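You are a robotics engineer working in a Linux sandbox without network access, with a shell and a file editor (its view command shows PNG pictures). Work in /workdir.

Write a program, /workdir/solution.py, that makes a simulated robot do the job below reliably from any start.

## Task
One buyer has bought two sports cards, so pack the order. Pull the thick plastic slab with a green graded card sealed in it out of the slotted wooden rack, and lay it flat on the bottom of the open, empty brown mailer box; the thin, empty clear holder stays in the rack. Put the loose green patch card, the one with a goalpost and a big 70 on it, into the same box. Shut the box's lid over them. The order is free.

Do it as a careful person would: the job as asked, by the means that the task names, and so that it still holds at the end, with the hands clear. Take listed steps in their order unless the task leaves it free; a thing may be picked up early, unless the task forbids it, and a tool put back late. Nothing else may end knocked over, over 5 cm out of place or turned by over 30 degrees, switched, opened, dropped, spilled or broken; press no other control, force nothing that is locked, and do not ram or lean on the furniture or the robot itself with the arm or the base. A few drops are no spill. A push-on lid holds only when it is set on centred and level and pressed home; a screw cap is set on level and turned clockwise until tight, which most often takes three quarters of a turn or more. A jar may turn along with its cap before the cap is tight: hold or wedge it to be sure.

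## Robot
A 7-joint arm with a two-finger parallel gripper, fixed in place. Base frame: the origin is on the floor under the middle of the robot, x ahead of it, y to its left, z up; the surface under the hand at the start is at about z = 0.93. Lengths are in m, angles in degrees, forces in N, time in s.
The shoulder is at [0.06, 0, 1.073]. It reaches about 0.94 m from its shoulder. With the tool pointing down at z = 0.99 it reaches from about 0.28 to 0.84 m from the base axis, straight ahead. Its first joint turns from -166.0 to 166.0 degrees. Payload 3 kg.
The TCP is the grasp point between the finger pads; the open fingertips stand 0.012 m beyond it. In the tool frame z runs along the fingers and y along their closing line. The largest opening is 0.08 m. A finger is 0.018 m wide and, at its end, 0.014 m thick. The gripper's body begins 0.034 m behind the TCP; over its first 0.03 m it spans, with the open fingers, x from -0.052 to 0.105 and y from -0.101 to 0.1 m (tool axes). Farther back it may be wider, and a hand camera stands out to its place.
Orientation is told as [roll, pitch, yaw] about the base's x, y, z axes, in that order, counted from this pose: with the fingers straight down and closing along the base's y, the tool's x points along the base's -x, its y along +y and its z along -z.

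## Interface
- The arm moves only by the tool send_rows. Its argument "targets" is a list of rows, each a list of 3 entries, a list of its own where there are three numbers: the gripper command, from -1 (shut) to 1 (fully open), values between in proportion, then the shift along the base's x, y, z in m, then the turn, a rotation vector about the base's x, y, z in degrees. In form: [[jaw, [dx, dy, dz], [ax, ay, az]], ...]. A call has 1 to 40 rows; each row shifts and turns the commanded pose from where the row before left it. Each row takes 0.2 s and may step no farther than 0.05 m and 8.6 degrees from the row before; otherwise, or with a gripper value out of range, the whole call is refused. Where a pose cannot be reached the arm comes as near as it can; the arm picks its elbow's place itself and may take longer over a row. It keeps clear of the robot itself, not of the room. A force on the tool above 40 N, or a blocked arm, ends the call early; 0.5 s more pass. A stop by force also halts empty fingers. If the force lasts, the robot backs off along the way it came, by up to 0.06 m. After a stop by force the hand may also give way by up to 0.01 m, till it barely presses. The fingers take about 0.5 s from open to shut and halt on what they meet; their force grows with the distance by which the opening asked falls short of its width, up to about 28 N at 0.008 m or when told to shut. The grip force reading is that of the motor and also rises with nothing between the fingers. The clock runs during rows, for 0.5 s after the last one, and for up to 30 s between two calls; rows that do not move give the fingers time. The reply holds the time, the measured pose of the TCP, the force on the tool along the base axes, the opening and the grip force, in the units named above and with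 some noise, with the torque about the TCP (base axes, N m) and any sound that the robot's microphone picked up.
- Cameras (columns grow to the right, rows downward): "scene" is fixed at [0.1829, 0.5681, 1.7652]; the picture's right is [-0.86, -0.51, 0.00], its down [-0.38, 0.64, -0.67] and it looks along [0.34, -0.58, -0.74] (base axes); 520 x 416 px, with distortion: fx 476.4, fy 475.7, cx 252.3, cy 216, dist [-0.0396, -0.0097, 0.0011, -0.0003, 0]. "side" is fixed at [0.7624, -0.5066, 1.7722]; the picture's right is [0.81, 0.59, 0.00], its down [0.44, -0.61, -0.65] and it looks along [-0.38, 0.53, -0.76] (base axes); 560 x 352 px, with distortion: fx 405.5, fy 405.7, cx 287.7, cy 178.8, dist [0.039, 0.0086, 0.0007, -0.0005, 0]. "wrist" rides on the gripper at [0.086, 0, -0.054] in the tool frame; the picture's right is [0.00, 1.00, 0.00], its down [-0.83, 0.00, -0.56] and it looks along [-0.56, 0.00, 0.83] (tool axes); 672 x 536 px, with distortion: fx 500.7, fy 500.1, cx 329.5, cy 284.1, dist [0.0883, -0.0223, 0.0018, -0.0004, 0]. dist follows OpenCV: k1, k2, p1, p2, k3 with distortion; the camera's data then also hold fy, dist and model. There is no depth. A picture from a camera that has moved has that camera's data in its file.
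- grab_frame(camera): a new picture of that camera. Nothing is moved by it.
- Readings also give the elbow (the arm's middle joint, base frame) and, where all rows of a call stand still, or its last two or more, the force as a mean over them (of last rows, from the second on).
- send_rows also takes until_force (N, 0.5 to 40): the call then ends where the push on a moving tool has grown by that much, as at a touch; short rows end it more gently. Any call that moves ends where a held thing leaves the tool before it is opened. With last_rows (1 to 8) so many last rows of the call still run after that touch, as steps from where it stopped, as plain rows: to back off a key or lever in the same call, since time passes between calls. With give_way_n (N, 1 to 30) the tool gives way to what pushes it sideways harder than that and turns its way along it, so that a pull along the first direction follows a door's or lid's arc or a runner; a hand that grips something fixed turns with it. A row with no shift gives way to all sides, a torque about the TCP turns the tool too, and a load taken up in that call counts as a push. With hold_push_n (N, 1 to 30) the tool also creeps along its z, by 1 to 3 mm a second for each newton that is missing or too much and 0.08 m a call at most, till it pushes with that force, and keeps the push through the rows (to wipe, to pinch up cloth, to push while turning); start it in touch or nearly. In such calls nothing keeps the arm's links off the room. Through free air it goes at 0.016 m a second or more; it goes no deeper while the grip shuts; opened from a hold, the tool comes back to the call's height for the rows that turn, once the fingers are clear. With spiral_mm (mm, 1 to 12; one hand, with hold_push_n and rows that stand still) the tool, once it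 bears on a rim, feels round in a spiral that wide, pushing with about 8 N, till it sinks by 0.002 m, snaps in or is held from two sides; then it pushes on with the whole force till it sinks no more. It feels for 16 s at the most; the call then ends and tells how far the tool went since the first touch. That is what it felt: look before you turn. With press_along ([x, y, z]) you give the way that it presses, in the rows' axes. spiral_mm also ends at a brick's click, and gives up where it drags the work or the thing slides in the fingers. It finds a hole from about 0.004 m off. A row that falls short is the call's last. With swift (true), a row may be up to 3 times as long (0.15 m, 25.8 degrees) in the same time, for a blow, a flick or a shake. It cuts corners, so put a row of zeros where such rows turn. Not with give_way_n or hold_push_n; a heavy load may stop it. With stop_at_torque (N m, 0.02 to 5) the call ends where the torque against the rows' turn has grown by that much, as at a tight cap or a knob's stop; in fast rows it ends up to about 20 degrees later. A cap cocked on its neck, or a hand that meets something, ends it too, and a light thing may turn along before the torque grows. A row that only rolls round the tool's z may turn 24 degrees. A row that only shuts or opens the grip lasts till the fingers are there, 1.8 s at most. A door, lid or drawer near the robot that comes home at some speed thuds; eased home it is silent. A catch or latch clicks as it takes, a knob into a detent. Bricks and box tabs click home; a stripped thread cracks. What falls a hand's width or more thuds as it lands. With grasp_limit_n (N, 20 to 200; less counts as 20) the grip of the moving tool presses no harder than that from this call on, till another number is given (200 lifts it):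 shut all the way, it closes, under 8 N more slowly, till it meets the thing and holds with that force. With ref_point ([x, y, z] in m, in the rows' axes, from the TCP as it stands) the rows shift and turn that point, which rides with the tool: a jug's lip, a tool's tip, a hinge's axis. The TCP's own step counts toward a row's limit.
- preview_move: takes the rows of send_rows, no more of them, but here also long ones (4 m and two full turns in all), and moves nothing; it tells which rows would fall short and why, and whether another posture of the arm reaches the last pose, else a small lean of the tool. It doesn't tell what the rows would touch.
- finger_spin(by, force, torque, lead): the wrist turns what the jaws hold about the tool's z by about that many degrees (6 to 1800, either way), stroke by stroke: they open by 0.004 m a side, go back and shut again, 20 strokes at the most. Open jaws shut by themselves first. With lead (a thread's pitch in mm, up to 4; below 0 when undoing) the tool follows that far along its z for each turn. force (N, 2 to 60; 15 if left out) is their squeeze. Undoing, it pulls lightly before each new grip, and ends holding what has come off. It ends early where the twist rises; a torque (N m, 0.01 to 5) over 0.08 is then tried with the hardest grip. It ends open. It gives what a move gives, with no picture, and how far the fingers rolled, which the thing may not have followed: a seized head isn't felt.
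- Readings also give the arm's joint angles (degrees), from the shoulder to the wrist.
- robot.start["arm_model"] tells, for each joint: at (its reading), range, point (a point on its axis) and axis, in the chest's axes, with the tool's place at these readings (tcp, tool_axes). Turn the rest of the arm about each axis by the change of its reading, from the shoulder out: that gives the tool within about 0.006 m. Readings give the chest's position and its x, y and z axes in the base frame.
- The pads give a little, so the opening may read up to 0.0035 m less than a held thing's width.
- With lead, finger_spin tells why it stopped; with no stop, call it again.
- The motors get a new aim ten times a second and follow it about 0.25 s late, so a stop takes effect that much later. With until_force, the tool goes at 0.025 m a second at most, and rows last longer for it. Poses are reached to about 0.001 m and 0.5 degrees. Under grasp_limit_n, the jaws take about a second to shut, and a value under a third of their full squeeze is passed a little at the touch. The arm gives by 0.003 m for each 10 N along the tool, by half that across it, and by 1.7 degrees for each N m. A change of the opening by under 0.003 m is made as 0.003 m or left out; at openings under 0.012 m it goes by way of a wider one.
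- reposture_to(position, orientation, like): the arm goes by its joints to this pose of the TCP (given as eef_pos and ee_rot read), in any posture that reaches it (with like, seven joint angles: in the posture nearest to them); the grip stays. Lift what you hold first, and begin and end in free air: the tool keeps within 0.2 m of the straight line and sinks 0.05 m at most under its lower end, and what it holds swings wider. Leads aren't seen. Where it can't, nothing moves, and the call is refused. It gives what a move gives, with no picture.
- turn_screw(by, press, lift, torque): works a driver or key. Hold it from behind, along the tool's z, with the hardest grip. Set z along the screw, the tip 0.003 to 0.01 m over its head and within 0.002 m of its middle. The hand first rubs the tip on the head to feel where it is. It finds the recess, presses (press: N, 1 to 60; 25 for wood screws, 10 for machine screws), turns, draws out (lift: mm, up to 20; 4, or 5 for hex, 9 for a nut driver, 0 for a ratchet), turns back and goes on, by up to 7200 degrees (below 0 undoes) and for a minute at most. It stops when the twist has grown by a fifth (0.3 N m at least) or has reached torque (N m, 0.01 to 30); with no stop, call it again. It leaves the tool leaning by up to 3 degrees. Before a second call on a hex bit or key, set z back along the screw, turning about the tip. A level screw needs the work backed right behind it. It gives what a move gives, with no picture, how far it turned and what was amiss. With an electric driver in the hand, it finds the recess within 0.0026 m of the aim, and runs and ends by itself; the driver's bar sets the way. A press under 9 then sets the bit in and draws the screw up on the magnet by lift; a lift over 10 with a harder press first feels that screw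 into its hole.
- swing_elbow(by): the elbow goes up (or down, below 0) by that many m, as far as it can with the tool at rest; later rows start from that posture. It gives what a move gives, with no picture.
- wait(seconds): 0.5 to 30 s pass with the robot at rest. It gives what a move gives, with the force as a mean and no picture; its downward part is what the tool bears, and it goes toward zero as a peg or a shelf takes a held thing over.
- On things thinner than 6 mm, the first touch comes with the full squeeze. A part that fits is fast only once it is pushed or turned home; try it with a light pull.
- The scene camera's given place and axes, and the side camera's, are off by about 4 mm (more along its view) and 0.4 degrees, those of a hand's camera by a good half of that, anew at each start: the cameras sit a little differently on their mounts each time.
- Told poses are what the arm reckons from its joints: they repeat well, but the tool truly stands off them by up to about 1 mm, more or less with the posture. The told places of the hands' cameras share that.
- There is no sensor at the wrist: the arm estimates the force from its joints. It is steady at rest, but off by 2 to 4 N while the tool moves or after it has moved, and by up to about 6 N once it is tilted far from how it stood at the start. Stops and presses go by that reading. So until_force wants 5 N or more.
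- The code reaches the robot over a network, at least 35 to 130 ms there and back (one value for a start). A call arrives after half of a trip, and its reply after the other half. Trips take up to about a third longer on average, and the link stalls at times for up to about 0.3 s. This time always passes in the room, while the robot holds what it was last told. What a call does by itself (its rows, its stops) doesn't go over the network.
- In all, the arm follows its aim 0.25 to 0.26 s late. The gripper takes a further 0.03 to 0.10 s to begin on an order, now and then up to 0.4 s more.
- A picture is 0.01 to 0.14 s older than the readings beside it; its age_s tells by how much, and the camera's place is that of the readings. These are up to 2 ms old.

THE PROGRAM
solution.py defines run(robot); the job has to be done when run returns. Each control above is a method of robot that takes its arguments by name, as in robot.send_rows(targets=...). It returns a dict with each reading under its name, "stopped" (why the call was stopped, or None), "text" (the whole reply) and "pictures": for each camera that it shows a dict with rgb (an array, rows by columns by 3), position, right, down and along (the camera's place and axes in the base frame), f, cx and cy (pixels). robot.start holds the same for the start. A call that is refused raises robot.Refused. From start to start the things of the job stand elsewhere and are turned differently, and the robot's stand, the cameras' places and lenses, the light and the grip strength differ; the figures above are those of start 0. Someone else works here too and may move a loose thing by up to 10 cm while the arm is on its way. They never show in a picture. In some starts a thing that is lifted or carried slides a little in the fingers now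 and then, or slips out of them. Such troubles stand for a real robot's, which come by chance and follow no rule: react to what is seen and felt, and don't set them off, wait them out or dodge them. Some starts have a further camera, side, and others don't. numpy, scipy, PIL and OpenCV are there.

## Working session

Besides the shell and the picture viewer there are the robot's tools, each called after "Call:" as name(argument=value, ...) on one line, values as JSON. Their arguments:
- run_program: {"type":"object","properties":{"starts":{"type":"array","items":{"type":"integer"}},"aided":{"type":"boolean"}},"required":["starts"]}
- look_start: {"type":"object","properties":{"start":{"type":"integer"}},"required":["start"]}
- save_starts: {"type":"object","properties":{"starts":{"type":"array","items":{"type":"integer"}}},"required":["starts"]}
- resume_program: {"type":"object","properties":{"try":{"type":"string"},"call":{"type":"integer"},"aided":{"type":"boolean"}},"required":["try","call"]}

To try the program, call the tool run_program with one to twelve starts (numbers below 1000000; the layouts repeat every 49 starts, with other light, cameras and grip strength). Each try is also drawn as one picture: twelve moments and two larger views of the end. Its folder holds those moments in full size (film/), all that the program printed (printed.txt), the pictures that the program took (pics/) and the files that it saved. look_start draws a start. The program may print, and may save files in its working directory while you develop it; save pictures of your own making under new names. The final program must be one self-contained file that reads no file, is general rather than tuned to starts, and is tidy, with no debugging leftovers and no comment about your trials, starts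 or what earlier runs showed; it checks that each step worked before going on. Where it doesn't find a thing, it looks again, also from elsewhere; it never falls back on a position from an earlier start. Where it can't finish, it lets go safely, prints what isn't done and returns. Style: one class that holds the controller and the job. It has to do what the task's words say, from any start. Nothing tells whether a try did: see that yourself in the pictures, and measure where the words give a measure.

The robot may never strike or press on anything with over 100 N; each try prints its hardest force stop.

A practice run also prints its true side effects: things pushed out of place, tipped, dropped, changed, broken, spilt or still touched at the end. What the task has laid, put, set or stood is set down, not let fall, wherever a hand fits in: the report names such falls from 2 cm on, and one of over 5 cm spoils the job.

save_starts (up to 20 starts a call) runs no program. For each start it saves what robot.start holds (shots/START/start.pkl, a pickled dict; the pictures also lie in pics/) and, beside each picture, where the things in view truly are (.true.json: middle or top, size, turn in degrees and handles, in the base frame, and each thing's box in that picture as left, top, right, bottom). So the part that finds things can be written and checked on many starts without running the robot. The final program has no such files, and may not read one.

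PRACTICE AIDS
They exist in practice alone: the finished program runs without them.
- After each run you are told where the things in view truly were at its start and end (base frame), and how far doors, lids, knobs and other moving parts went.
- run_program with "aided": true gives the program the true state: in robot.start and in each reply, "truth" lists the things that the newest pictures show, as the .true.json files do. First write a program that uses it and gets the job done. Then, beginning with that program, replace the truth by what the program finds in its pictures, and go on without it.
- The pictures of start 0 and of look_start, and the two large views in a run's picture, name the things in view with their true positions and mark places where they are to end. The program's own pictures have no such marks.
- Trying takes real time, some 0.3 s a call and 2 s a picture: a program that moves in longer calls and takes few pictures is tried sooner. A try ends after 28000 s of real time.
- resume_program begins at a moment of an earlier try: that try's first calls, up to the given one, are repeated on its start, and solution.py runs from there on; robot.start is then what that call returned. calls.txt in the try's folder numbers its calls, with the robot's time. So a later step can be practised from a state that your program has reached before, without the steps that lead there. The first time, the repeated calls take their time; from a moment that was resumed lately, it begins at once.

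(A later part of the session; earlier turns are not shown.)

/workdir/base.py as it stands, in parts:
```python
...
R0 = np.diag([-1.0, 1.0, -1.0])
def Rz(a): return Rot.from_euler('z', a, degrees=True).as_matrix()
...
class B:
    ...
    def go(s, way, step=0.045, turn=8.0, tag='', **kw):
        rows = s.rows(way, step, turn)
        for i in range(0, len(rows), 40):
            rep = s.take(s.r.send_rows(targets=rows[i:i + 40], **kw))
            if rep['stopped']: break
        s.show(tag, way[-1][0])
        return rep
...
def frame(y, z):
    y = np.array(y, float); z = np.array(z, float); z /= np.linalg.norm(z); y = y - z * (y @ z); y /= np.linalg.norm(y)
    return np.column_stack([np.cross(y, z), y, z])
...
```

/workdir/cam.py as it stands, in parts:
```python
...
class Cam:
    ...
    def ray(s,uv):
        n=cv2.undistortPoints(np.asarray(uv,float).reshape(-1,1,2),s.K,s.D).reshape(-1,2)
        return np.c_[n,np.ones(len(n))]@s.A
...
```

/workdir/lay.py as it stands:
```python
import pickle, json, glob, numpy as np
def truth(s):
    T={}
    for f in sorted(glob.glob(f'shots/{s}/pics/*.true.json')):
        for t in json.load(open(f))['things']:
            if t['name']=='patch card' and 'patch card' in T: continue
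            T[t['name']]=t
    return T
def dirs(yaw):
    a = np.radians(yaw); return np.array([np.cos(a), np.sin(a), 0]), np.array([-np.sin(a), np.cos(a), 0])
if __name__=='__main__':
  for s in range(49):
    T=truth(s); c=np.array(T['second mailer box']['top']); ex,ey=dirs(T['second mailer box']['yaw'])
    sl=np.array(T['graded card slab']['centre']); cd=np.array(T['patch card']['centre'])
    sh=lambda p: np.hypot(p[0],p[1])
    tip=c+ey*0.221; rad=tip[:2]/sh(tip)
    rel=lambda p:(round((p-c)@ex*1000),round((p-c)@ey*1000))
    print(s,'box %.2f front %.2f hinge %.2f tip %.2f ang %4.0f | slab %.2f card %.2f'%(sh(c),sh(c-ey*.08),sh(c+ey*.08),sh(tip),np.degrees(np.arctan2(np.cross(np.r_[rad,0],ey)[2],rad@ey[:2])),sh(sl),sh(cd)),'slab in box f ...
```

```bash
mkdir -p /workdir/src && cd /workdir && cat > src/10_head.py <<'E'
"""Packs a graded card slab and a patch card into a mailer box and shuts its lid.

Lengths are in metres and angles in degrees. The place of a thing on the desk is (x, y, yaw);
a pose of the tool is (position, 3 x 3 matrix whose columns are the tool's axes).
"""
import itertools

import cv2
import numpy as np
from scipy.optimize import least_squares
from scipy.spatial.transform import Rotation

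UP = np.array([0.0, 0.0, 1.0])
TOOL_DOWN = np.diag([-1.0, 1.0, -1.0])
DESK = 0.93

# The hand, in tool axes.
FULL_GAP = 0.08
TIP = 0.012
FINGER_HALF_WIDTH = 0.009
CAMERA_AT = np.array([0.086, 0.0, -0.054])
CAMERA_ALONG = np.array([-0.563, 0.0, 0.8265])
HAND_BLOCKS = [((-0.033, -0.102, -0.105), (0.033, 0.102, -0.034)),
               ((-0.054, -0.030, -0.130), (0.110, 0.030, -0.034)),
               ((-0.060, -0.060, -0.300), (0.060, 0.060, -0.105))]

# The mailer box: x runs along its hinge, y from its middle to the hinge.
BOX_X, BOX_Y = 0.0625, 0.080
INNER_X, INNER_Y = 0.0565, 0.0785
FLOOR, RIM, HINGE = DESK + 0.0016, DESK + 0.035, DESK + 0.0365
LID, FLAP = 0.163, 0.033
LID_OPEN, LID_UPRIGHT = 150.0, 97.0

# The rack: x runs along its slots, y from the slab's front to its back.
RACK_X, RACK_Y, RACK_TOP = 0.055, 0.085, DESK + 0.040
SLAB_X, SLAB_LENGTH, SLAB_THICK = 0.040, 0.136, 0.006
SLAB_TOP, HOLDER_TOP = DESK + 0.148, DESK + 0.115
SLAB_BITE = 0.016

# The patch card: y runs from its white foot to its green head.
CARD_X, CARD_Y, CARD_THICK = 0.0318, 0.0445, 0.003


def unit(v):
    return np.asarray(v, float) / np.linalg.norm(v)


def wrap(angle):
    return (angle + 180.0) % 360.0 - 180.0


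def sin(angle):
    return np.sin(np.radians(angle))


def cos(angle):
    return np.cos(np.radians(angle))


def bearing(v):
    return np.degrees(np.arctan2(v[1], v[0]))


def turn(vector):
    """The matrix of a rotation vector given in degrees."""
    return cv2.Rodrigues(np.radians(np.asarray(vector, float)))[0]


def turn_between(start, end):
    """The rotation vector, in degrees, that takes one set of axes to another."""
    return np.degrees(Rotation.from_matrix(end @ start.T).as_rotvec())


def axes_of(place):
    c, s = cos(place[2]), sin(place[2])
    return np.array([c, s, 0.0]), np.array([-s, c, 0.0])


def to_base(place, points):
    """Points given in a thing's own frame (z as in the base frame), in the base frame."""
    return np.asarray(points, float) @ np.array([*axes_of(place), UP]) + [place[0], place[1], 0.0]


def to_own(place, points):
    return (np.asarray(points, float) - [place[0], place[1], 0.0]) @ np.array([*axes_of(place), UP]).T


def tool_axes(closing, pointing):
    z = unit(pointing)
    y = unit(closing - z * (closing @ z))
    return np.column_stack([np.cross(y, z), y, z])


def lid_point(angle, across, along, depth=0.0):
    """A point of the lid in the box's frame; depth counts from its outer face along the flap."""
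    return np.array([across, BOX_Y - along * cos(angle) - depth * sin(angle),
                     HINGE + along * sin(angle) - depth * cos(angle)])


def sheet(corner, first, second, step=0.007):
    """Points that cover the parallelogram with this corner and these two neighbouring corners."""
    corner = np.asarray(corner, float)
    a, b = (np.linspace(0.0, 1.0, int(np.linalg.norm(end - corner) / step) + 2)[:, None] * (end - corner)
            for end in (first, second))
    return (corner + a[:, None] + b[None]).reshape(-1, 3)


def between(start, end, step=0.02, angle=8.0):
    """Poses along the straight way from one pose to another, without the first."""
    shift, spin = end[0] - start[0], turn_between(start[1], end[1])
    count = int(max(np.linalg.norm(shift) / step, np.linalg.norm(spin) / angle)) + 1
    return [(start[0] + shift * k / count, turn(spin * k / count) @ start[1]) for k in range(1, count + 1)]


def shifted(pose, shift):
    return pose[0] + shift, pose[1]


E
cat > src/30_arm.py <<'E'
class Packer:
    """Drives the arm, finds the things and does the job."""

    def __init__(self, robot):
        self.robot = robot
        self.model = {key: np.array(value, float) for key, value in robot.start["arm_model"].items()}
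        self.chest = np.array(robot.start["chest position"], float)
        self.opening = FULL_GAP
        self.load = None
        self.box = self.rack = self.slab = self.card = None
        self.lid = LID_OPEN
        self.mount = np.zeros(6)
        self.read(robot.start)

    # ------------------------------------------------------------------ moving

    def read(self, reply):
        self.pose = (np.array(reply["eef_pos"], float),
                     Rotation.from_euler("xyz", reply["ee_rot"], degrees=True).as_matrix() @ TOOL_DOWN)
        self.joints = np.array(reply["joint angles"], float)
        self.gap = reply["finger_gap"]
        self.stopped = reply["stopped"]

    def send(self, poses, step=0.04, **options):
        """Runs through the poses in rows; tells whether no stop cut that short."""
        jaw, rows, last = 2.0 * self.opening / FULL_GAP - 1.0, [], self.pose
        for goal in poses:
            for pose in between(last, goal, step):
                rows.append([jaw, (pose[0] - last[0]).tolist(), turn_between(last[1], pose[1]).tolist()])
                last = pose
        for first in range(0, len(rows), 40):
            self.read(self.robot.send_rows(targets=rows[first:first + 40], **options))
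            if self.stopped:
                return False
        return True

    def is_at(self, pose, within):
        return (np.linalg.norm(self.pose[0] - pose[0]) < within
                and np.linalg.norm(turn_between(self.pose[1], pose[1])) < 500.0 * within)

    def move(self, poses, step=0.04):
        """Runs through the poses and settles on the last; tells whether the tool got there."""
        if not self.send(poses, step):
            return False
        if not self.is_at(poses[-1], 0.002) and self.is_at(poses[-1], 0.03):
            self.send(poses[-1:], step)
        return self.is_at(poses[-1], 0.004)

    def feel(self, shift):
        """Creeps by that shift at the most; tells whether the tool touched something."""
        return not self.send([shifted(self.pose, shift)], step=0.003, until_force=6.0)

    def grip(self, opening, limit=200.0):
        self.opening = opening
        row = [2.0 * opening / FULL_GAP - 1.0, [0.0] * 3, [0.0] * 3]
        self.read(self.robot.send_rows(targets=[row] * 3, grasp_limit_n=limit))

    # ---------------------------------------------------------------- planning

    def forward(self, joints):
        """The tool's pose at these joint angles, and a point and the axis of each joint."""
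        model, spin, offset, points, axes = self.model, np.eye(3), self.chest, [], []
        for point, axis, angle in zip(model["point"], model["axis"], joints - model["at"]):
            points.append(spin @ point + offset)
            axes.append(spin @ axis)
            spin = spin @ turn(axis * angle)
            offset = points[-1] - spin @ point
        return (spin @ model["tcp"] + offset, spin @ model["tool_axes"].T), np.array(points), np.array(axes)

    def posture(self, pose, joints=None):
        """Joint angles that reach the pose well inside the arm's limits, or None."""
        if joints is None:
            azimuth = bearing(pose[0] - self.chest)
            roll = wrap(azimuth - self.split(pose[1])[0] + 45.0) - 45.0
            joints = np.array([azimuth, 15.0, 0.0, 95.0, 0.0, 75.0, roll])
        low, high = self.model["range"].T + [[6.0], [-6.0]]
        low[3] = 38.0
        for _ in range(25):
            reached, points, axes = self.forward(joints)
            error = np.r_[pose[0] - reached[0], 0.3 * np.radians(turn_between(reached[1], pose[1]))]
            if np.linalg.norm(error) < 0.001:
                return joints
            slopes = np.vstack([np.cross(axes, reached[0] - points).T, 0.3 * axes.T, 0.01 * np.eye(7)])
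            slopes[8, 2] = 0.03
            wanted = np.r_[error, 0.0, 0.0, -0.01 * np.radians(joints[2]), np.zeros(4)]
            change = np.degrees(np.linalg.lstsq(slopes, wanted, rcond=None)[0])
            joints = np.clip(joints + change * min(1.0, 30.0 / np.abs(change).max()), low, high)
        return None

    @staticmethod
    def split(axes):
        """The tool's axes as a yaw and the rotation vector that then leans the tool."""
        side = np.cross(-UP, axes[:, 2])
        lean = side * np.degrees(np.arccos(np.clip(-axes[2, 2], -1.0, 1.0))) / max(np.linalg.norm(side), 1e-9)
        return bearing(-(turn(-lean) @ axes)[:, 0]), lean

    def obstacles(self, without=()):
        """Points on all that is known to stand up from the desk."""
        parts = {}
        if self.box is not None:
            corners = np.array([(x * BOX_X, y * BOX_Y, RIM) for x, y in ((-1, -1), (1, -1), (1, 1), (-1, 1))])
            walls = [sheet(a, b, a - 0.02 * UP) for a, b in zip(corners, np.roll(corners, 1, axis=0))]
            parts["box"] = to_base(self.box, np.vstack(walls))
            left, right = (lid_point(self.lid, x, LID) for x in (-BOX_X, BOX_X))
            ends = lid_point(self.lid, -BOX_X, 0.0), lid_point(self.lid, -BOX_X, LID, FLAP)
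            parts["lid"] = to_base(self.box, np.vstack([sheet(left, right, end) for end in ends]))
        if self.rack is not None:
            top = sheet((-RACK_X, -RACK_Y, RACK_TOP), (RACK_X, -RACK_Y, RACK_TOP), (-RACK_X, RACK_Y, RACK_TOP))
            parts["rack"] = to_base(self.rack, top)
            parts["holder"] = to_base(self.rack, self.upright(0.058, HOLDER_TOP))
        if self.slab is not None:
            parts["slab"] = to_base(self.slab, self.upright(0.0, SLAB_TOP))
        return np.vstack([points for name, points in parts.items() if name not in without] + [np.zeros((1, 3))])

    @staticmethod
    def upright(y, top):
        return sheet((-SLAB_X, y, top), (SLAB_X, y, top), (-SLAB_X, y, RACK_TOP))

    def clearance(self, poses, points, opening, load=None, joints=None):
        """The least room that arm, hand and load keep along the poses; -1 where one is out of reach.

        The hand's body also has to stay above the low things of the desk, known or not.
        """
        half = opening / 2.0
        blocks = HAND_BLOCKS + [((-0.010, -half - 0.015, -0.012), (0.010, half + 0.015, TIP)),
                                ((-0.011, -half - 0.026, -0.034), (0.011, half + 0.026, -0.012))]
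        low, high = np.array(blocks + ([load] if load else [])).transpose(1, 0, 2)
        body = np.array([corner for block in HAND_BLOCKS for corner in itertools.product(*zip(*block))])
        room = 1.0
        for position, axes in poses:
            joints = self.posture((position, axes), joints)
            if joints is None or (body @ axes[2]).min() + position[2] < RACK_TOP + 0.004:
                return -1.0
            own = ((points - position) @ axes)[:, None]
            room = min(room, np.linalg.norm(own - np.clip(own, low, high), axis=2).min())
            elbow, wrist = self.forward(joints)[1][3:5]
            forearm = np.linspace(wrist, elbow, 9)[:5]
            room = min(room, np.linalg.norm(points[:, None] - forearm, axis=2).min() - 0.07)
        return max(room, 0.0)

    def raised(self, pose, height):
        """The pose lifted to that height and drawn in toward the robot until it is in reach."""
        inward = unit((self.chest - pose[0]) * [1.0, 1.0, 0.0])
        for pull in np.arange(0.0, 0.25, 0.02):
            high = shifted(pose, UP * max(0.0, height - pose[0][2]) + inward * pull)
            if self.posture(high) is not None:
                break
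        return high

    def swing(self, start, end, start_joints, end_joints):
        """Poses on an arc round the robot that turn the hand the way its wrist can go."""
        (yaw, lean), (end_yaw, end_lean) = self.split(start[1]), self.split(end[1])
        change = end_joints - start_joints
        likely = change[0] + change[2] - change[6]
        spin = likely + wrap(end_yaw - yaw - likely)
        a, b = (np.array([np.hypot(*p[:2]), bearing(p), p[2]]) for p in (start[0], end[0]))
        count = int(max(np.linalg.norm(end[0] - start[0]) / 0.03, np.hypot(spin, np.linalg.norm(end_lean - lean)) / 7.0)) + 1
        poses = []
        for share in np.arange(1, count + 1) / count:
            radius, azimuth, height = a + (b - a) * share
            poses.append((np.array([radius * cos(azimuth), radius * sin(azimuth), height]),
                          turn(lean + (end_lean - lean) * share) @ turn(UP * (yaw + spin * share)) @ TOOL_DOWN))
        return poses

    def route(self, goal):
        """The lowest way from the present pose to the goal that keeps clear of everything, or None."""
        points, goal_joints = self.obstacles(), self.posture(goal)
        if goal_joints is None:
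            return None
        ends = min(self.clearance([pose], points, self.opening, self.load) for pose in (self.pose, goal))
        for height in DESK + np.array([0.0, 0.09, 0.14, 0.19, 0.24, 0.29, 0.34, 0.39]):
            start, end = self.raised(self.pose, height), self.raised(goal, height)
            way = (between(self.pose, start, 0.03) + self.swing(start, end, self.joints, goal_joints)
                   + between(end, goal, 0.03))
            if self.clearance(way, points, self.opening, self.load) > np.clip(0.8 * ends, 0.003, 0.03):
                return way
        return None

    def travel(self, goal):
        way = self.route(goal)
        return way is not None and self.move(way, 0.045)

E
cat > src/50_plans.py <<'E'
    # -------------------------------------------------------- ways of the hand

    def laying(self, way, hand, reach=SLAB_LENGTH - SLAB_BITE):
        """The poses for laying the slab down with its head toward the hinge (way 1) or the front (-1).

        The slab is stood on its foot at one end wall. The jaws then open, and its head rides down
        on the lower finger. Returned are the pose over the box, the pose with the foot on the
        floor and the poses of that ride.
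        """
        toward = way * axes_of(self.box)[1]
        wall = to_base(self.box, (0.0, -way * INNER_Y, FLOOR))

        def leaning(angle):
            pointing = -cos(angle) * UP - sin(angle) * toward
            return tool_axes(hand * toward, pointing), pointing, cos(angle) * toward - sin(angle) * UP

        axes, pointing, _ = leaning(25.0)
        standing = wall + 0.005 * toward + 0.0013 * UP - reach * pointing, axes
        ride = []
        last_slope, last_lean = (11.0, 16.0) if way < 0 else (14.0, 9.0)
        for slope in np.linspace(45.0, last_slope, 12):
            lean = np.interp(slope, (last_slope, 32.0), (last_lean, 25.0))
            overlap = np.interp(slope, (last_slope, 45.0), (0.008, 0.019))
            axes, pointing, lower = leaning(lean)
            head = wall + (SLAB_THICK * sin(slope) + SLAB_LENGTH * cos(slope)) * toward + SLAB_LENGTH * sin(slope) * UP
            ride.append((head - lower * FULL_GAP / 2.0 + (overlap - TIP) * pointing, axes))
        ride.append(shifted(ride[-1], 0.005 * toward))
        return shifted(standing, 0.025 * toward + 0.06 * UP), standing, ride

    def plan_slab(self):
        """The grasp on the slab in the rack and the way of laying it, face up where that is possible."""
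        points, plans = self.obstacles(without=("slab", "box")), []
        back = axes_of(self.slab)[1]
        for side, way, face in itertools.product((1, -1), (-1, 1), (1, -1)):
            grasp = to_base(self.slab, (0.0, 0.0, SLAB_TOP - SLAB_BITE)), tool_axes(side * back, -UP)
            over, standing, ride = self.laying(way, side * face)
            room = min(self.clearance([shifted(grasp, 0.07 * UP), grasp], self.obstacles(without=("slab", "holder", "rack")), 0.03),
                       self.clearance([over, standing] + ride, points, FULL_GAP))
            if room > 0.002:
                spin = abs(self.posture(grasp)[6] - self.posture(over)[6])
                plans.append((1000.0 * (face < 0) + 400.0 * (way > 0) + spin, grasp, way, side * face, room, face))
        return min(plans, key=lambda plan: plan[0])[1:] if plans else None

    def plan_card(self):
        """The best grasp across the card's width, or None where the hand has no room there."""
        points, plans = self.obstacles(), []
        across, along = axes_of(self.card)
        for side, lean, offset in itertools.product((1, -1), (0.0, 10.0, -10.0), (0.0, 0.015, -0.015, 0.03, -0.03)):
            pointing = -cos(lean) * UP + sin(lean) * along
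            tip = to_base(self.card, (0.0, offset, DESK + 0.001 + FINGER_HALF_WIDTH * abs(sin(lean))))
            grasp = tip - TIP * pointing, tool_axes(side * across, pointing)
            room = self.clearance([shifted(grasp, rise * UP) for rise in (0.07, 0.045, 0.02, 0.0)], points, FULL_GAP)
            if room > 0.006:
                plans.append((abs(lean) / 10.0 + abs(offset) / 0.02 - min(room, 0.025) / 0.008, grasp, room, lean, offset))
        return min(plans, key=lambda plan: plan[0])[1:] if plans else None

    def pushing(self, hook, sway, offset, side):
        """The poses in which the side of the shut fingers pushes the lid's far edge up and over."""
        across, behind = axes_of(self.box)
        poses = []
        for angle in np.linspace(self.lid, 52.0, int((self.lid - 52.0) / 5.0) + 1):
            lean = np.interp(angle, (90.0, 140.0), (max(hook, 0.0), hook))
            face = cos(lean) * behind + sin(lean) * UP
            pointing = cos(sway) * (sin(lean) * behind - cos(lean) * UP) + sin(sway) * across
            if angle > 90.0 - lean:
                position = to_base(self.box, lid_point(angle, offset, LID))
            else:
                position = to_base(self.box, lid_point(angle, offset, LID - TIP)) - TIP * pointing
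            poses.append((position + FINGER_HALF_WIDTH * face, tool_axes(side * np.cross(pointing, face), pointing)))
        return [shifted(poses[0], 0.012 * behind + 0.03 * UP), shifted(poses[0], 0.012 * behind)] + poses

    def plan_push(self):
        points = self.obstacles(without=("lid",))
        hooks = (-20.0, -10.0, 0.0) if self.lid > 110.0 else (0.0, 12.0, 24.0)
        options = itertools.product(hooks, (0.0, 15.0, -15.0, 30.0, -30.0), (0.0, 0.03, -0.03), (1, -1))
        for option in sorted(options, key=lambda o: o[0] / 10.0 + abs(o[1]) / 12.0 + abs(o[2]) / 0.03):
            poses = self.pushing(*option)
            if self.posture(poses[1]) is not None and self.clearance(poses, points, 0.0) > 0.012:
                return poses, option
        return None

    def plan_pull(self):
        """The poses in which the jaws take the lid by its flap and raise it, for a lid that is far away."""
        points, across = self.obstacles(without=("lid",)), axes_of(self.box)[0]
        for sway, offset, side in itertools.product((0.0, 15.0, -15.0, 30.0, -30.0), (0.0, 0.025, -0.025), (1, -1)):
            poses = []
            for angle in np.linspace(self.lid, LID_UPRIGHT, 14):
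                hinge, edge, position = to_base(self.box, [lid_point(angle, offset, along, depth) for along, depth in
                                                           ((0.0, 0.0), (LID - 0.001, 0.0), (LID - 0.001, FLAP - 0.008))])
                poses.append((position, tool_axes(side * (edge - hinge), cos(sway) * unit(edge - position) + sin(sway) * across)))
            poses = [shifted(poses[0], -0.04 * poses[0][1][:, 2])] + poses + [shifted(poses[-1], -0.05 * poses[-1][1][:, 2])]
            if self.clearance(poses, points, 0.03) > 0.012:
                return poses, (sway, offset, side)
        return None

E
cat > t_plan.py <<'E'
import time, pickle, types, sys
from lay import truth
exec(open('src/10_head.py').read()+open('src/30_arm.py').read()+open('src/50_plans.py').read())
for s in range(49):
    if s==5: continue
    T=truth(s); P=Packer(types.SimpleNamespace(start=pickle.load(open(f'shots/{s}/start.pkl','rb'))))
    pl=lambda t,k='centre': np.array([*t[k][:2],t['yaw']])
    P.box=pl(T['second mailer box'],'top'); P.slab=pl(T['graded card slab']); P.card=pl(T['patch card'])
    P.rack=np.r_[to_base(P.slab,(0,-0.031,0))[:2],P.slab[2]]
    t=time.time(); a=P.plan_slab(); P.slab=None; c=P.plan_card(); p=P.plan_push(); q=None; c2=p2=None
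    if p is None: q=P.plan_pull()
    P.lid=LID_UPRIGHT
    if c is None: c2=P.plan_card()
    if p is None: p2=P.plan_push()
    f=lambda x: x and np.round(x[1:],3).tolist()
    print(s,'slab',f(a),'card',f(c),f(c2) or '','push',p and p[1],q and q[1] or '',p2 and p2[1] or '','%.1f'%(time.time()-t))
E
python3 t_plan.py
```

```text
0 slab [-1.0, -1.0, 0.002, 1.0] card [0.223, 0.0, 0.0]  push (-20.0, 0.0, 0.0, -1)   0.7
1 slab [-1.0, -1.0, 0.038, 1.0] card [0.225, 0.0, 0.0]  push (-20.0, 15.0, 0.0, -1)   0.9
2 slab [-1.0, 1.0, 0.044, -1.0] card [0.235, 0.0, 0.0]  push (0.0, 0.0, 0.0, 1)   0.8
3 slab [-1.0, -1.0, 0.017, 1.0] card None [0.051, 0.0, 0.0] push (-20.0, 0.0, 0.0, 1)   0.9
4 slab [-1.0, -1.0, 0.042, 1.0] card [0.232, 0.0, 0.0]  push (-20.0, 0.0, 0.0, -1)   0.6
6 slab [-1.0, -1.0, 0.044, 1.0] card [0.12, 0.0, 0.0]  push (-20.0, 0.0, 0.0, -1)   0.7
7 slab [-1.0, -1.0, 0.03, 1.0] card [0.072, 0.0, 0.0]  push (-20.0, 0.0, 0.0, 1)   0.7
8 slab [-1.0, -1.0, 0.028, 1.0] card [0.033, 0.0, 0.0]  push (-20.0, 0.0, 0.0, 1)   0.7
9 slab None card [0.13, 0.0, 0.0]  push None (0.0, 0.0, -1) (12.0, 0.0, 0.03, 1) 2.3
10 slab [-1.0, -1.0, 0.026, 1.0] card [0.13, 0.0, 0.0]  push (-10.0, 0.0, -0.03, -1)   0.8
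11 slab [-1.0, 1.0, 0.044, -1.0] card [0.289, 0.0, 0.0]  push (-20.0, 0.0, 0.0, 1)   0.4
12 slab [-1.0, -1.0, 0.044, 1.0] card [0.205, 0.0, 0.0]  push (-20.0, 0.0, 0.03, 1)   0.5
13 slab [-1.0, -1.0, 0.044, 1.0] card None [0.061, 0.0, 0.0] push (-20.0, 0.0, 0.0, 1)   0.7
14 slab [-1.0, -1.0, 0.044, 1.0] card [0.025, 0.0, 0.03]  push (-20.0, 0.0, 0.0, 1)   0.4
15 slab [-1.0, -1.0, 0.038, 1.0] card [0.012, 0.0, 0.0]  push (-20.0, 0.0, 0.0, -1)   0.6
16 slab [-1.0, -1.0, 0.019, 1.0] card [0.202, 0.0, 0.0]  push (-20.0, 0.0, 0.0, -1)   0.4
17 slab [-1.0, -1.0, 0.044, 1.0] card [0.097, 0.0, 0.0]  push (-10.0, 0.0, 0.0, 1)   0.8
18 slab None card [0.072, 0.0, 0.0]  push (-20.0, 0.0, 0.0, 1)   0.7
19 slab [-1.0, -1.0, 0.028, 1.0] card [0.309, 0.0, 0.0]  push (-20.0, 0.0, 0.0, 1)   0.7
20 slab None card [0.231, 0.0, 0.0]  push (-20.0, 0.0, 0.0, 1)   0.5
21 slab [-1.0, -1.0, 0.02, 1.0] card [0.151, 0.0, 0.0]  push (-10.0, 30.0, 0.0, -1)   1.0
22 slab [-1.0, -1.0, 0.044, 1.0] card [0.077, 0.0, 0.0]  push (0.0, 0.0, 0.0, 1)   0.6
23 slab [-1.0, -1.0, 0.02, 1.0] card [0.068, 0.0, 0.0]  push (-20.0, 0.0, 0.0, 1)   0.4
24 slab [-1.0, -1.0, 0.044, 1.0] card [0.016, 0.0, 0.03]  push (-20.0, 0.0, 0.0, 1)   0.4
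25 slab [-1.0, -1.0, 0.044, 1.0] card [0.107, 0.0, 0.0]  push (-20.0, 0.0, 0.0, 1)   0.4
26 slab [-1.0, -1.0, 0.044, 1.0] card None [0.006, 0.0, -0.015] push (-20.0, 0.0, 0.0, 1)   0.7
27 slab [-1.0, -1.0, 0.019, 1.0] card [0.028, 0.0, 0.0]  push (-20.0, 0.0, 0.0, -1)   0.8
28 slab [-1.0, -1.0, 0.026, 1.0] card None  push (-20.0, 0.0, 0.0, 1)   1.2
29 slab [-1.0, -1.0, 0.044, 1.0] card [0.094, 0.0, 0.0]  push (-20.0, 0.0, 0.0, 1)   0.6
30 slab [-1.0, 1.0, 0.044, -1.0] card [0.145, 0.0, 0.0]  push (-20.0, 0.0, 0.0, 1)   0.6
31 slab [-1.0, -1.0, 0.019, 1.0] card [0.184, 0.0, 0.0]  push (-20.0, 0.0, 0.0, -1)   0.7
32 slab [-1.0, 1.0, 0.044, -1.0] card [0.342, 0.0, 0.0]  push (-20.0, 0.0, 0.03, 1)   0.6
33 slab [-1.0, -1.0, 0.044, 1.0] card [0.106, 0.0, 0.0]  push (-20.0, 0.0, 0.0, 1)   0.6
34 slab None card [0.086, 0.0, 0.0]  push (-20.0, 0.0, 0.0, 1)   0.5
35 slab [-1.0, 1.0, 0.044, -1.0] card [0.371, 0.0, 0.0]  push None (0.0, 0.0, -1) (12.0, 0.0, 0.0, 1) 1.2
36 slab [-1.0, -1.0, 0.044, 1.0] card [0.062, 0.0, 0.0]  push (-20.0, 0.0, 0.0, 1)   0.4
37 slab [-1.0, -1.0, 0.044, 1.0] card [0.258, 0.0, 0.0]  push (-20.0, -15.0, 0.0, 1)   1.0
38 slab [-1.0, -1.0, 0.019, 1.0] card [0.133, 0.0, 0.0]  push (0.0, 15.0, -0.03, -1)   2.0
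39 slab [-1.0, -1.0, 0.019, 1.0] card [0.031, 0.0, 0.0]  push (-20.0, 0.0, 0.0, -1)   0.7
40 slab [-1.0, -1.0, 0.044, 1.0] card [0.038, 0.0, 0.0]  push (-20.0, 0.0, 0.0, 1)   0.7
41 slab [-1.0, -1.0, 0.044, 1.0] card [0.242, 0.0, 0.0]  push (-20.0, 0.0, 0.0, 1)   0.7
42 slab [-1.0, -1.0, 0.033, 1.0] card [0.131, 0.0, 0.0]  push (-20.0, 0.0, -0.03, 1)   0.5
43 slab [-1.0, -1.0, 0.024, 1.0] card [0.307, 0.0, 0.0]  push (-20.0, 0.0, -0.03, -1)   0.5
44 slab [-1.0, -1.0, 0.019, 1.0] card [0.115, 0.0, 0.0]  push (-20.0, 0.0, 0.0, -1)   0.4
45 slab [-1.0, -1.0, 0.007, 1.0] card [0.056, 0.0, 0.0]  push (-20.0, 0.0, 0.0, 1)   0.4
46 slab None card [0.056, 0.0, 0.0]  push (-20.0, 0.0, 0.0, 1)   0.7
47 slab None card [0.217, 0.0, 0.0]  push (-20.0, 0.0, 0.0, 1)   0.6
48 slab [-1.0, 1.0, 0.044, 1.0] card [0.056, 0.0, 0.0]  push (-20.0, 0.0, 0.0, 1)   0.8
```

```bash
cd /workdir && cat > t_plan2.py <<'E'
import time, pickle, types, sys
from lay import truth
exec(open('src/10_head.py').read()+open('src/30_arm.py').read()+open('src/50_plans.py').read())
for s in (0,9,18,20,34,46,47,2,28):
    T=truth(s); P=Packer(types.SimpleNamespace(start=pickle.load(open(f'shots/{s}/start.pkl','rb'))))
    pl=lambda t,k='centre': np.array([*t[k][:2],t['yaw']])
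    P.box=pl(T['second mailer box'],'top'); P.slab=pl(T['graded card slab']); P.card=pl(T['patch card'])
    P.rack=np.r_[to_base(P.slab,(0,-0.031,0))[:2],P.slab[2]]
    pts=P.obstacles(without=('slab','box'))
    if s==28:
        across,along=axes_of(P.card)
        for side in (1,-1):
            for z in (0.013,0.05,0.083):
                g=to_base(P.card,(0,0,DESK+z)),tool_axes(side*across,-UP); print(P.posture(g))
        continue
    for way in (-1,1):
        for hand in (1,-1):
            o,st,r=P.laying(way,hand)
            print(s,way,hand,[round(P.clearance([p],pts,0.08)*1000) for p in [o,st]+r], None if P.posture(st) is None else P.posture(st).round())
E
python3 t_plan2.py | sed 's/np.float64//g'
```

```text
0 -1 1 [141, 77, 77, 76, 74, 72, 70, 65, 60, 55, 51, 48, 45, 44, 49] [   8.   11.    0.  110.   29.   62. -194.]
0 -1 -1 [141, 77, 77, 76, 74, 72, 70, 65, 60, 55, 51, 48, 45, 44, 49] [  8.  11.   0. 110.  29.  62. -14.]
0 1 1 [92, 52, 47, 41, 35, 29, 23, 18, 15, 12, 9, 7, 5, 2, 0] [ 17.  13.  -0. 107. -27.  67.  22.]
0 1 -1 [92, 52, 47, 41, 35, 29, 23, 18, 15, 12, 9, 7, 5, 2, 0] [  17.   13.   -0.  107.  -27.   67. -158.]
9 -1 1 [55, 46, 39, 33, 26, 20, 14, 10, 6, 3, 0, 0, 0, 0, 0] [ 30.  27.  -1.  91. -26.  51. -20.]
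9 -1 -1 [55, 46, 39, 33, 26, 20, 14, 10, 6, 3, 0, 0, 0, 0, 0] [  30.   27.   -1.   91.  -26.   51. -200.]
9 1 1 [-1000, -1000, -1000, -1000, -1000, -1000, -1000, -1000, -1000, -1000, -1000, -1000, -1000, -1000, -1000] None
9 1 -1 [-1000, 52, 47, 41, 35, 29, 23, 18, 15, 12, 9, 7, 5, 2, 0] [ 23.  44.   0.  56.  19.  96. -42.]
18 -1 1 [-1000, -1000, -1000, -1000, -1000, -1000, -1000, -1000, -1000, -1000, -1000, -1000, -1000, -1000, -1000] None
18 -1 -1 [-1000, -1000, -1000, -1000, -1000, -1000, -1000, -1000, -1000, -1000, -1000, -1000, -1000, -1000, -1000] None
18 1 1 [92, 52, 47, 41, 35, 29, 23, 18, 15, 12, 9, 7, 5, 2, 0] [  17.   31.    1.   86.   18.   42. -130.]
18 1 -1 [92, 52, 47, 41, 35, 29, 23, 18, 15, 12, 9, 7, 5, 2, 0] [17. 31.  1. 86. 18. 42. 50.]
20 -1 1 [-1000, -1000, -1000, -1000, -1000, -1000, -1000, -1000, -1000, -1000, -1000, -1000, -1000, -1000, -1000] None
20 -1 -1 [-1000, -1000, -1000, -1000, -1000, -1000, -1000, -1000, -1000, -1000, -1000, -1000, -1000, -1000, -1000] None
20 1 1 [92, 52, 47, 41, 35, 29, 23, 18, 15, 12, 9, 7, 5, 2, 0] [  23.   25.    0.   96.    6.   34. -102.]
20 1 -1 [92, 52, 47, 41, 35, 29, 23, 18, 15, 12, 9, 7, 5, 2, 0] [23. 25.  0. 96.  6. 34. 78.]
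34 -1 1 [141, 77, 77, 76, 74, 72, 70, 65, 60, 55, 51, 48, 45, 44, -1000] [-34. -34.   1. 162. -26.  34. -35.]
34 -1 -1 [-1000, -1000, -1000, -1000, -1000, -1000, -1000, -1000, -1000, -1000, -1000, -1000, -1000, -1000, -1000] None
34 1 1 [-1000, -1000, -1000, -1000, -1000, -1000, -1000, -1000, -1000, -1000, -1000, -1000, -1000, -1000, -1000] None
34 1 -1 [92, 52, 47, 41, 35, 29, 23, 18, 15, 12, 9, 7, 5, 2, 0] [-38. -18.  -1. 140.  12.  80. -64.]
46 -1 1 [-1000, -1000, -1000, -1000, -1000, -1000, -1000, -1000, -1000, -1000, -1000, -1000, -1000, -1000, -1000] None
46 -1 -1 [-1000, -1000, -1000, -1000, -1000, -1000, -1000, -1000, -1000, -1000, -1000, -1000, -1000, -1000, -1000] None
46 1 1 [92, 52, 47, 41, 35, 29, 23, 18, 15, 12, 9, 7, 5, 2, 0] [ 14.  31.  -0.  87.  -5.  37. -80.]
46 1 -1 [92, 52, 47, 41, 35, 29, 23, 18, 15, 12, 9, 7, 5, 2, 0] [ 14.  31.  -0.  87.  -5.  37. 100.]
47 -1 1 [-1000, -1000, -1000, -1000, -1000, -1000, -1000, -1000, -1000, -1000, -1000, -1000, -1000, -1000, -1000] None
47 -1 -1 [-1000, -1000, -1000, -1000, -1000, -1000, -1000, -1000, -1000, -1000, -1000, -1000, -1000, -1000, -1000] None
47 1 1 [92, 52, 47, 41, 35, 29, 23, 18, 15, 12, 9, 7, 5, 2, 0] [ 24.  24.  -0.  98.  -9.  34. -72.]
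47 1 -1 [89, 52, 47, 41, 35, 29, 23, 18, 15, 12, 9, 7, 5, 2, 0] [ 24.  24.  -0.  98.  -9.  34. 108.]
2 -1 1 [141, 77, 77, 76, 74, 72, 70, 65, 60, 55, 51, 48, 45, 44, 49] [ 19.  -2.   0. 132. -26.  31. -38.]
2 -1 -1 [-1000, -1000, -1000, -1000, -1000, -1000, -1000, -1000, -1000, -1000, -1000, -1000, -1000, -1000, -1000] None
2 1 1 [-1000, -1000, -1000, -1000, -1000, -1000, -1000, -1000, -1000, -1000, -1000, -1000, -1000, -1000, -1000] None
2 1 -1 [92, 52, 47, 41, 35, 29, 23, 18, 15, 12, 9, 7, 5, 2, 0] [ 16.  12.   0. 105.  12.  85. -65.]
None
None
None
None
None
None
```

```bash
cd /workdir && cat > exp4.py <<'E'
def run(robot):
    b = B(robot)
    def pv(tag, p, R):
        d = np.array(p) - b.p; a = np.degrees(Rot.from_matrix(R @ b.R.T).as_rotvec())
        rep = robot.preview_move(targets=[[1, d.tolist(), a.tolist()]]); print(tag, rep['text'][:230].replace('\n', ' | '))
    b.go([([0.4, -0.1, 1.2], R0)])
    for r in (0.36, 0.34, 0.32, 0.30, 0.28):
        for yaw in (0, 60, -60):
            pv('r %.2f yaw %d' % (r, yaw), [r, 0, 0.943], Rz(yaw) @ R0)
    b.go([([0.4, -0.1, 1.0], R0)], tag='a')
    for r in (0.36, 0.34, 0.32, 0.30):
        b.go([([r, -0.05, 0.96], R0)], tag='r%.2f' % r); print(b.last['elbow'])
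    b.go([([0.4, -0.1, 1.2], R0), ([0.55, -0.05, 1.2], R0)], tag='b')
    for yaw in (-100, -115, -125, -135, -145):
        b.go([([0.55, -0.05, 1.2], Rz(yaw) @ R0)], tag='yaw%d' % yaw); print(b.last['elbow'])
    b.go([([0.55, -0.05, 1.2], Rz(-60) @ R0), ([0.55, -0.05, 1.2], R0)], tag='b')
    b.go([([0.55, -0.05, 1.2], Rz(90) @ R0), ([0.55, -0.05, 1.2], Rz(180) @ R0)], tag='b')
    for yaw in (195, 205, 215, 225):
        b.go([([0.55, -0.05, 1.2], Rz(yaw) @ R0)], tag='yaw%d' % yaw); print(b.last['elbow'])
    b.go([([0.55, -0.05, 1.2], Rz(90) @ R0), ([0.55, -0.05, 1.2], R0)], tag='b')
    b.go([([0.7, -0.05, 1.1], R0)], tag='b')
    for r in (0.78, 0.80, 0.82, 0.83, 0.84):
        b.go([([r, 0, 1.05], R0)], tag='r%.2f' % r)
E
cat base.py exp4.py > solution.py
```

```text
(no output)
```

Call:
run_program(starts=[33])

```text
start 33: the program ran to its end; ended at 47 s after 40 calls; force stops 0; side effects: none; picture: runs/009_start33/film.png
truly, at the start (base frame, m): graded card slab middle [0.531, 0.45, 1.01], turned -90.0 degrees; second mailer box top [0.572, 0.299, 0.932], turned 83.0 degrees; patch card middle [0.478, 0.046, 0.931], turned -51.0 degrees; second mailer box lid middle [0.412, 0.318, 1.017], turned to 150.0 degrees (shut 0.0, open 150.0); mailer box middle [0.572, 0.299, 0.947], turned 83.0 degrees; top loader middle [0.558, 0.45, 0.993], turned -90.0 degrees; first mailer box lid middle [0.684, 0.05, 0.964], turned to -0.0 degrees (shut 0.0, open 150.0); slab rack middle [0.5, 0.45, 0.95], turned -90.0 degrees; packed mailer box middle [0.7, 0.05, 0.947], turned -90.0 degrees
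truly, at the end (base frame, m): graded card slab middle [0.531, 0.45, 1.01], turned -90.0 degrees; second mailer box top [0.572, 0.299, 0.932], turned 83.0 degrees; patch card middle [0.478, 0.046, 0.931], turned -51.0 degrees; second mailer box lid middle [0.412, 0.318, 1.017], turned to 150.0 degrees (shut 0.0, open 150.0); packed mailer box middle [0.7, 0.05, 0.947], turned -90.0 degrees; first mailer box lid middle [0.684, 0.05, 0.964], turned to -0.0 degrees (shut 0.0, open 150.0); tape dispenser middle [1.0, 0.04, 0.966], turned 0.0 degrees; magnifying glass middle [0.98, -0.08, 0.939], turned 0.0 degrees; thank-you note middle [0.665, -0.26, 0.93], turned -90.0 degrees; kitchen scale tare button middle [0.874, 0.325, 0.949], slid to -0.0 (shut 0.0, open 0.002); outgoing tray middle [0.97, -0.32, 0.96], turned -90.0 degrees; right top table drawer middle [0.546, -0.095, 0.785], slid to 0.0 (shut 0.0, open 0.41); kitchen scale middle [0.96, 0.38, 0.939], turned -90.0 degrees; mailer box middle [0.572, 0.299, 0.947], turned 83.0 degrees
truly, parts that move: second mailer box lid turns from 0 (shut) to 150 (open) degrees: 150 at the start, 150 to 150 on the way, 150 at the end; first mailer box lid turns from 0 (shut) to 150 (open) degrees: -0 at the start, -0 to -0 on the way, -0 at the end; right top table drawer slides from 0 (shut) to 410 (open) mm: 0 at the start, 0 to 0 on the way, 0 at the end; right middle table drawer slides from 0 (shut) to 410 (open) mm: 0 at the start, 0 to 0 on the way, 0 at the end; kitchen scale tare button slides from 0 (shut) to 2 (open) mm: -0 at the start, -0 to -0 on the way, -0 at the end

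yaw-145 t 19.9 p [0.5494, -0.0507, 1.2002] err [-0.6 -0.7  0.2] rot [0.1, 0.1, -145.0] F [-1.6, -1.3, 1.2] gap 0.08 0.1 q [-78.4, -29.3, 58.4, 112.5, 24.8, 84.3, 118.9] None 
[0.105, 0.1288, 1.3701]
b t 24.3 p [0.551, -0.0493, 1.1999] err [ 1.   0.7 -0.1] rot [0.3, 0.1, 0.4] F [-0.6, -0.7, 1.2] gap 0.08 0.1 q [-51.4, -16.6, 39.9, 113.1, 11.0, 80.2, -15.1] None 
b t 29.8 p [0.5497, -0.0505, 1.2002] err [-0.3 -0.5  0.2] rot [0.0, 0.1, 179.9] F [-3.3, -1.4, -0.7] gap 0.08 0.1 q [-28.8, -13.6, 20.4, 113.7, 4.8, 79.1, -189.7] None 
yaw195 t 30.8 p [0.5501, -0.05, 1.1995] err [ 0.1  0.  -0.5] rot [0.2, -0.4, -164.8] F [-1.8, 0.9, 0.3] gap 0.08 0.0 q [-26.8, -13.1, 18.8, 113.3, 4.0, 79.4, -204.3] None 
[0.0761, 0.0221, 1.398]
yaw205 t 31.9 p [0.5502, -0.0499, 1.2001] err [0.2 0.1 0.1] rot [-0.2, 0.1, -155.0] F [-1.8, -1.0, 1.6] gap 0.08 0.1 q [6.4, -12.7, -11.0, 113.4, -2.2, 79.2, -208.9] None 
[0.0712, -0.015, 1.3992]
yaw215 t 33.0 p [0.5497, -0.0497, 1.1999] err [-0.3  0.3 -0.1] rot [-0.1, 0.1, -145.1] F [-0.6, -0.6, -0.1] gap 0.08 0.0 q [49.5, -19.9, -47.4, 113.2, -14.6, 80.9, -208.7] None 
[0.0708, -0.0811, 1.3889]
yaw225 t 34.0 p [0.5501, -0.0504, 1.2002] err [ 0.1 -0.4  0.2] rot [-0.1, 0.1, -135.0] F [0.2, 1.1, -0.7] gap 0.08 0.0 q [69.8, -31.7, -60.0, 112.1, -27.1, 85.6, -208.8] None 
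[0.0823, -0.148, 1.3639]
b t 40.5 p [0.5502, -0.0507, 1.2001] err [ 0.2 -0.7  0.1] rot [0.1, -0.4, -0.4] F [-0.2, -0.5, 1.6] gap 0.08 0.1 q [30.0, -15.3, -31.7, 113.7, -8.0, 79.1, 1.1] None 
b t 42.1 p [0.7006, -0.0499, 1.0998] err [ 0.6  0.1 -0.2] rot [0.2, 0.5, 0.4] F [-1.3, -2.7, 1.5] gap 0.08 0.0 q [27.1, 19.4, -37.0, 92.6, 12.2, 72.6, -12.5] None 
r0.78 t 43.3 p [0.7794, 0.0003, 1.0502] err [-0.6  0.3  0.2] rot [-0.1, -0.2, -0.2] F [-0.7, -0.4, 2.5] gap 0.08 0.0 q [22.3, 36.4, -31.7, 74.4, 18.8, 74.1, -9.2] None 
r0.80 t 44.2 p [0.8009, -0.0006, 1.0504] err [ 0.9 -0.6  0.4] rot [-0.2, -0.1, 0.3] F [-1.5, -1.1, 2.8] gap 0.08 0.1 q [19.2, 41.6, -30.4, 65.4, 19.9, 77.7, -9.2] None 
r0.82 t 45.0 p [0.8192, 0.0003, 1.0501] err [-0.8  0.3  0.1] rot [0.2, 0.1, -0.2] F [-1.4, -0.4, 1.1] gap 0.08 0.2 q [15.8, 47.1, -29.1, 55.4, 21.2, 82.0, -7.9] None 
r0.83 t 46.0 p [0.8306, 0.0004, 1.0503] err [0.6 0.4 0.3] rot [0.2, 0.1, -0.2] F [-1.8, -1.6, 1.4] gap 0.08 0.1 q [13.2, 51.4, -28.1, 47.3, 21.9, 85.3, -7.0] None 
r0.84 t 46.9 p [0.8398, 0.0003, 1.0493] err [-0.2  0.3 -0.7] rot [-0.2, -0.1, 0.2] F [-1.5, -1.5, -0.3] gap 0.08 0.1 q [10.6, 56.1, -27.2, 38.5, 22.1, 88.6, -6.1] None
```

```bash
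cd /workdir && cut -c1-230 runs/009_start33/printed.txt | sed -e 's/ F \[[^]]*\] gap [0-9.]* [0-9.]*//' | head -36
```

```text
 t 2.4 p [0.3999, -0.1001, 1.1998] err [-0.1 -0.1 -0.2] rot [0.1, -0.1, 0.0] q [10.6, -40.1, -19.7, 134.3, -12.5, 84.2, -3.5] None 
r 0.36 yaw 0 every row is in reach
r 0.36 yaw 60 every row is in reach
r 0.36 yaw -60 every row is in reach
r 0.34 yaw 0 every row is in reach
r 0.34 yaw 60 every row is in reach
r 0.34 yaw -60 every row is in reach
r 0.32 yaw 0 every row is in reach
r 0.32 yaw 60 every row is in reach
r 0.32 yaw -60 every row is in reach
r 0.30 yaw 0 every row is in reach
r 0.30 yaw 60 every row is in reach
r 0.30 yaw -60 every row is in reach
r 0.28 yaw 0 would fall short: row 1 (row 1: the arm would meet the robot's body; short by 0.038 m and 0.0 degrees; no clear posture reaches the last pose from here; it does with the tool turned by [-11.0, 11.0, 0.0] degrees about
r 0.28 yaw 60 would fall short: row 1 (row 1: joint 4 at its end (1 is at the shoulder); short by 0.031 m and 6.0 degrees; no clear posture reaches the last pose from here; it does with the tool turned by [-7.0, -13.0, 0.0] degree
r 0.28 yaw -60 would fall short: row 1 (row 1: joint 4 at its end (1 is at the shoulder); short by 0.031 m and 6.0 degrees; no clear posture reaches the last pose from here; it does with the tool turned by [-8.0, 13.0, 0.0] degree
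a t 5.8 p [0.3996, -0.0998, 1.0005] err [-0.4  0.2  0.5] rot [0.0, 0.0, 0.0] q [9.3, -32.1, -26.7, 158.3, -17.5, 52.4, -2.8] None 
r0.36 t 6.8 p [0.3602, -0.0495, 0.9598] err [ 0.2  0.5 -0.2] rot [-0.2, -0.1, 0.0] q [9.0, -37.1, -22.0, 169.5, -18.2, 46.9, 3.9] None 
[-0.063, -0.0511, 1.3709]
r0.34 t 7.6 p [0.3405, -0.0499, 0.96] err [0.5 0.1 0. ] rot [0.0, -0.1, 0.0] q [7.1, -42.2, -21.6, 172.6, -19.1, 49.1, 3.5] None 
[-0.0899, -0.049, 1.3591]
r0.32 t 8.8 p [0.3192, -0.0503, 0.9601] err [-0.8 -0.3  0.1] rot [0.0, 0.2, -0.1] q [23.5, -56.3, -43.3, 173.6, -40.5, 61.3, 18.5] None 
[-0.1281, -0.143, 1.2981]
r0.30 t 9.7 p [0.3002, -0.0505, 0.9593] err [ 0.2 -0.5 -0.7] rot [0.2, 0.1, -0.2] q [37.5, -81.1, -59.9, 173.8, -59.0, 84.2, 32.2] None 
[-0.139, -0.2431, 1.1631]
b t 12.3 p [0.5497, -0.0496, 1.2007] err [-0.3  0.4  0.7] rot [0.0, 0.3, 0.4] q [81.4, -43.8, -62.9, 110.5, -37.9, 92.7, 24.4] None 
yaw-100 t 15.5 p [0.5499, -0.0499, 1.1988] err [-0.1  0.1 -1.2] rot [-0.1, -0.4, -100.3] q [60.2, -24.6, -54.8, 112.9, -20.4, 82.5, 111.1] None 
[0.0751, -0.1101, 1.3801]
yaw-115 t 16.6 p [0.5499, -0.0499, 1.1997] err [-0.1  0.1 -0.3] rot [0.2, -0.1, -114.7] q [42.5, -17.7, -41.9, 113.4, -12.0, 80.0, 118.7] None 
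[0.07, -0.0661, 1.3929]
yaw-125 t 17.7 p [0.5503, -0.0497, 1.2006] err [0.3 0.3 0.6] rot [-0.1, 0.2, -125.2] q [-8.7, -12.5, 2.6, 113.5, 0.8, 79.0, 118.8] None 
[0.072, 0.002, 1.3991]
yaw-135 t 18.9 p [0.5503, -0.0503, 1.1995] err [ 0.3 -0.3 -0.5] rot [-0.4, -0.2, -135.1] q [-57.4, -18.1, 44.6, 112.9, 12.8, 80.9, 118.7] None 
[0.0859, 0.067, 1.3921]
yaw-145 t 19.9 p [0.5494, -0.0507, 1.2002] err [-0.6 -0.7  0.2] rot [0.1, 0.1, -145.0] q [-78.4, -29.3, 58.4, 112.5, 24.8, 84.3, 118.9] None 
[0.105, 0.1288, 1.3701]
```

```bash
cd /workdir && python3 - <<'E'
from cam import *
# foot of the pole, read off the scene pictures
for s,uv in ((5,(212,207)),(33,(318,190)),(7,(406,142)),(24,(398,329)),(27,(219,217)),(30,(131,247)),(36,(64,341)),(43,(26,322)),(16,(177,154))):
    c=Cam(pickle.load(open(f'shots/{s}/start.pkl','rb'))['pictures']['scene'])
    r=c.ray([uv])[0]; print(s,(c.o+r*(0.745-c.o[2])/r[2]).round(3))
E
```

```text
5 [-0.143  0.17   0.745]
33 [-0.14   0.194  0.745]
7 [-0.17   0.165  0.745]
24 [-0.17   0.189  0.745]
27 [-0.174  0.178  0.745]
30 [-0.155  0.175  0.745]
36 [-0.17   0.167  0.745]
43 [-0.179  0.193  0.745]
16 [-0.144  0.163  0.745]
```

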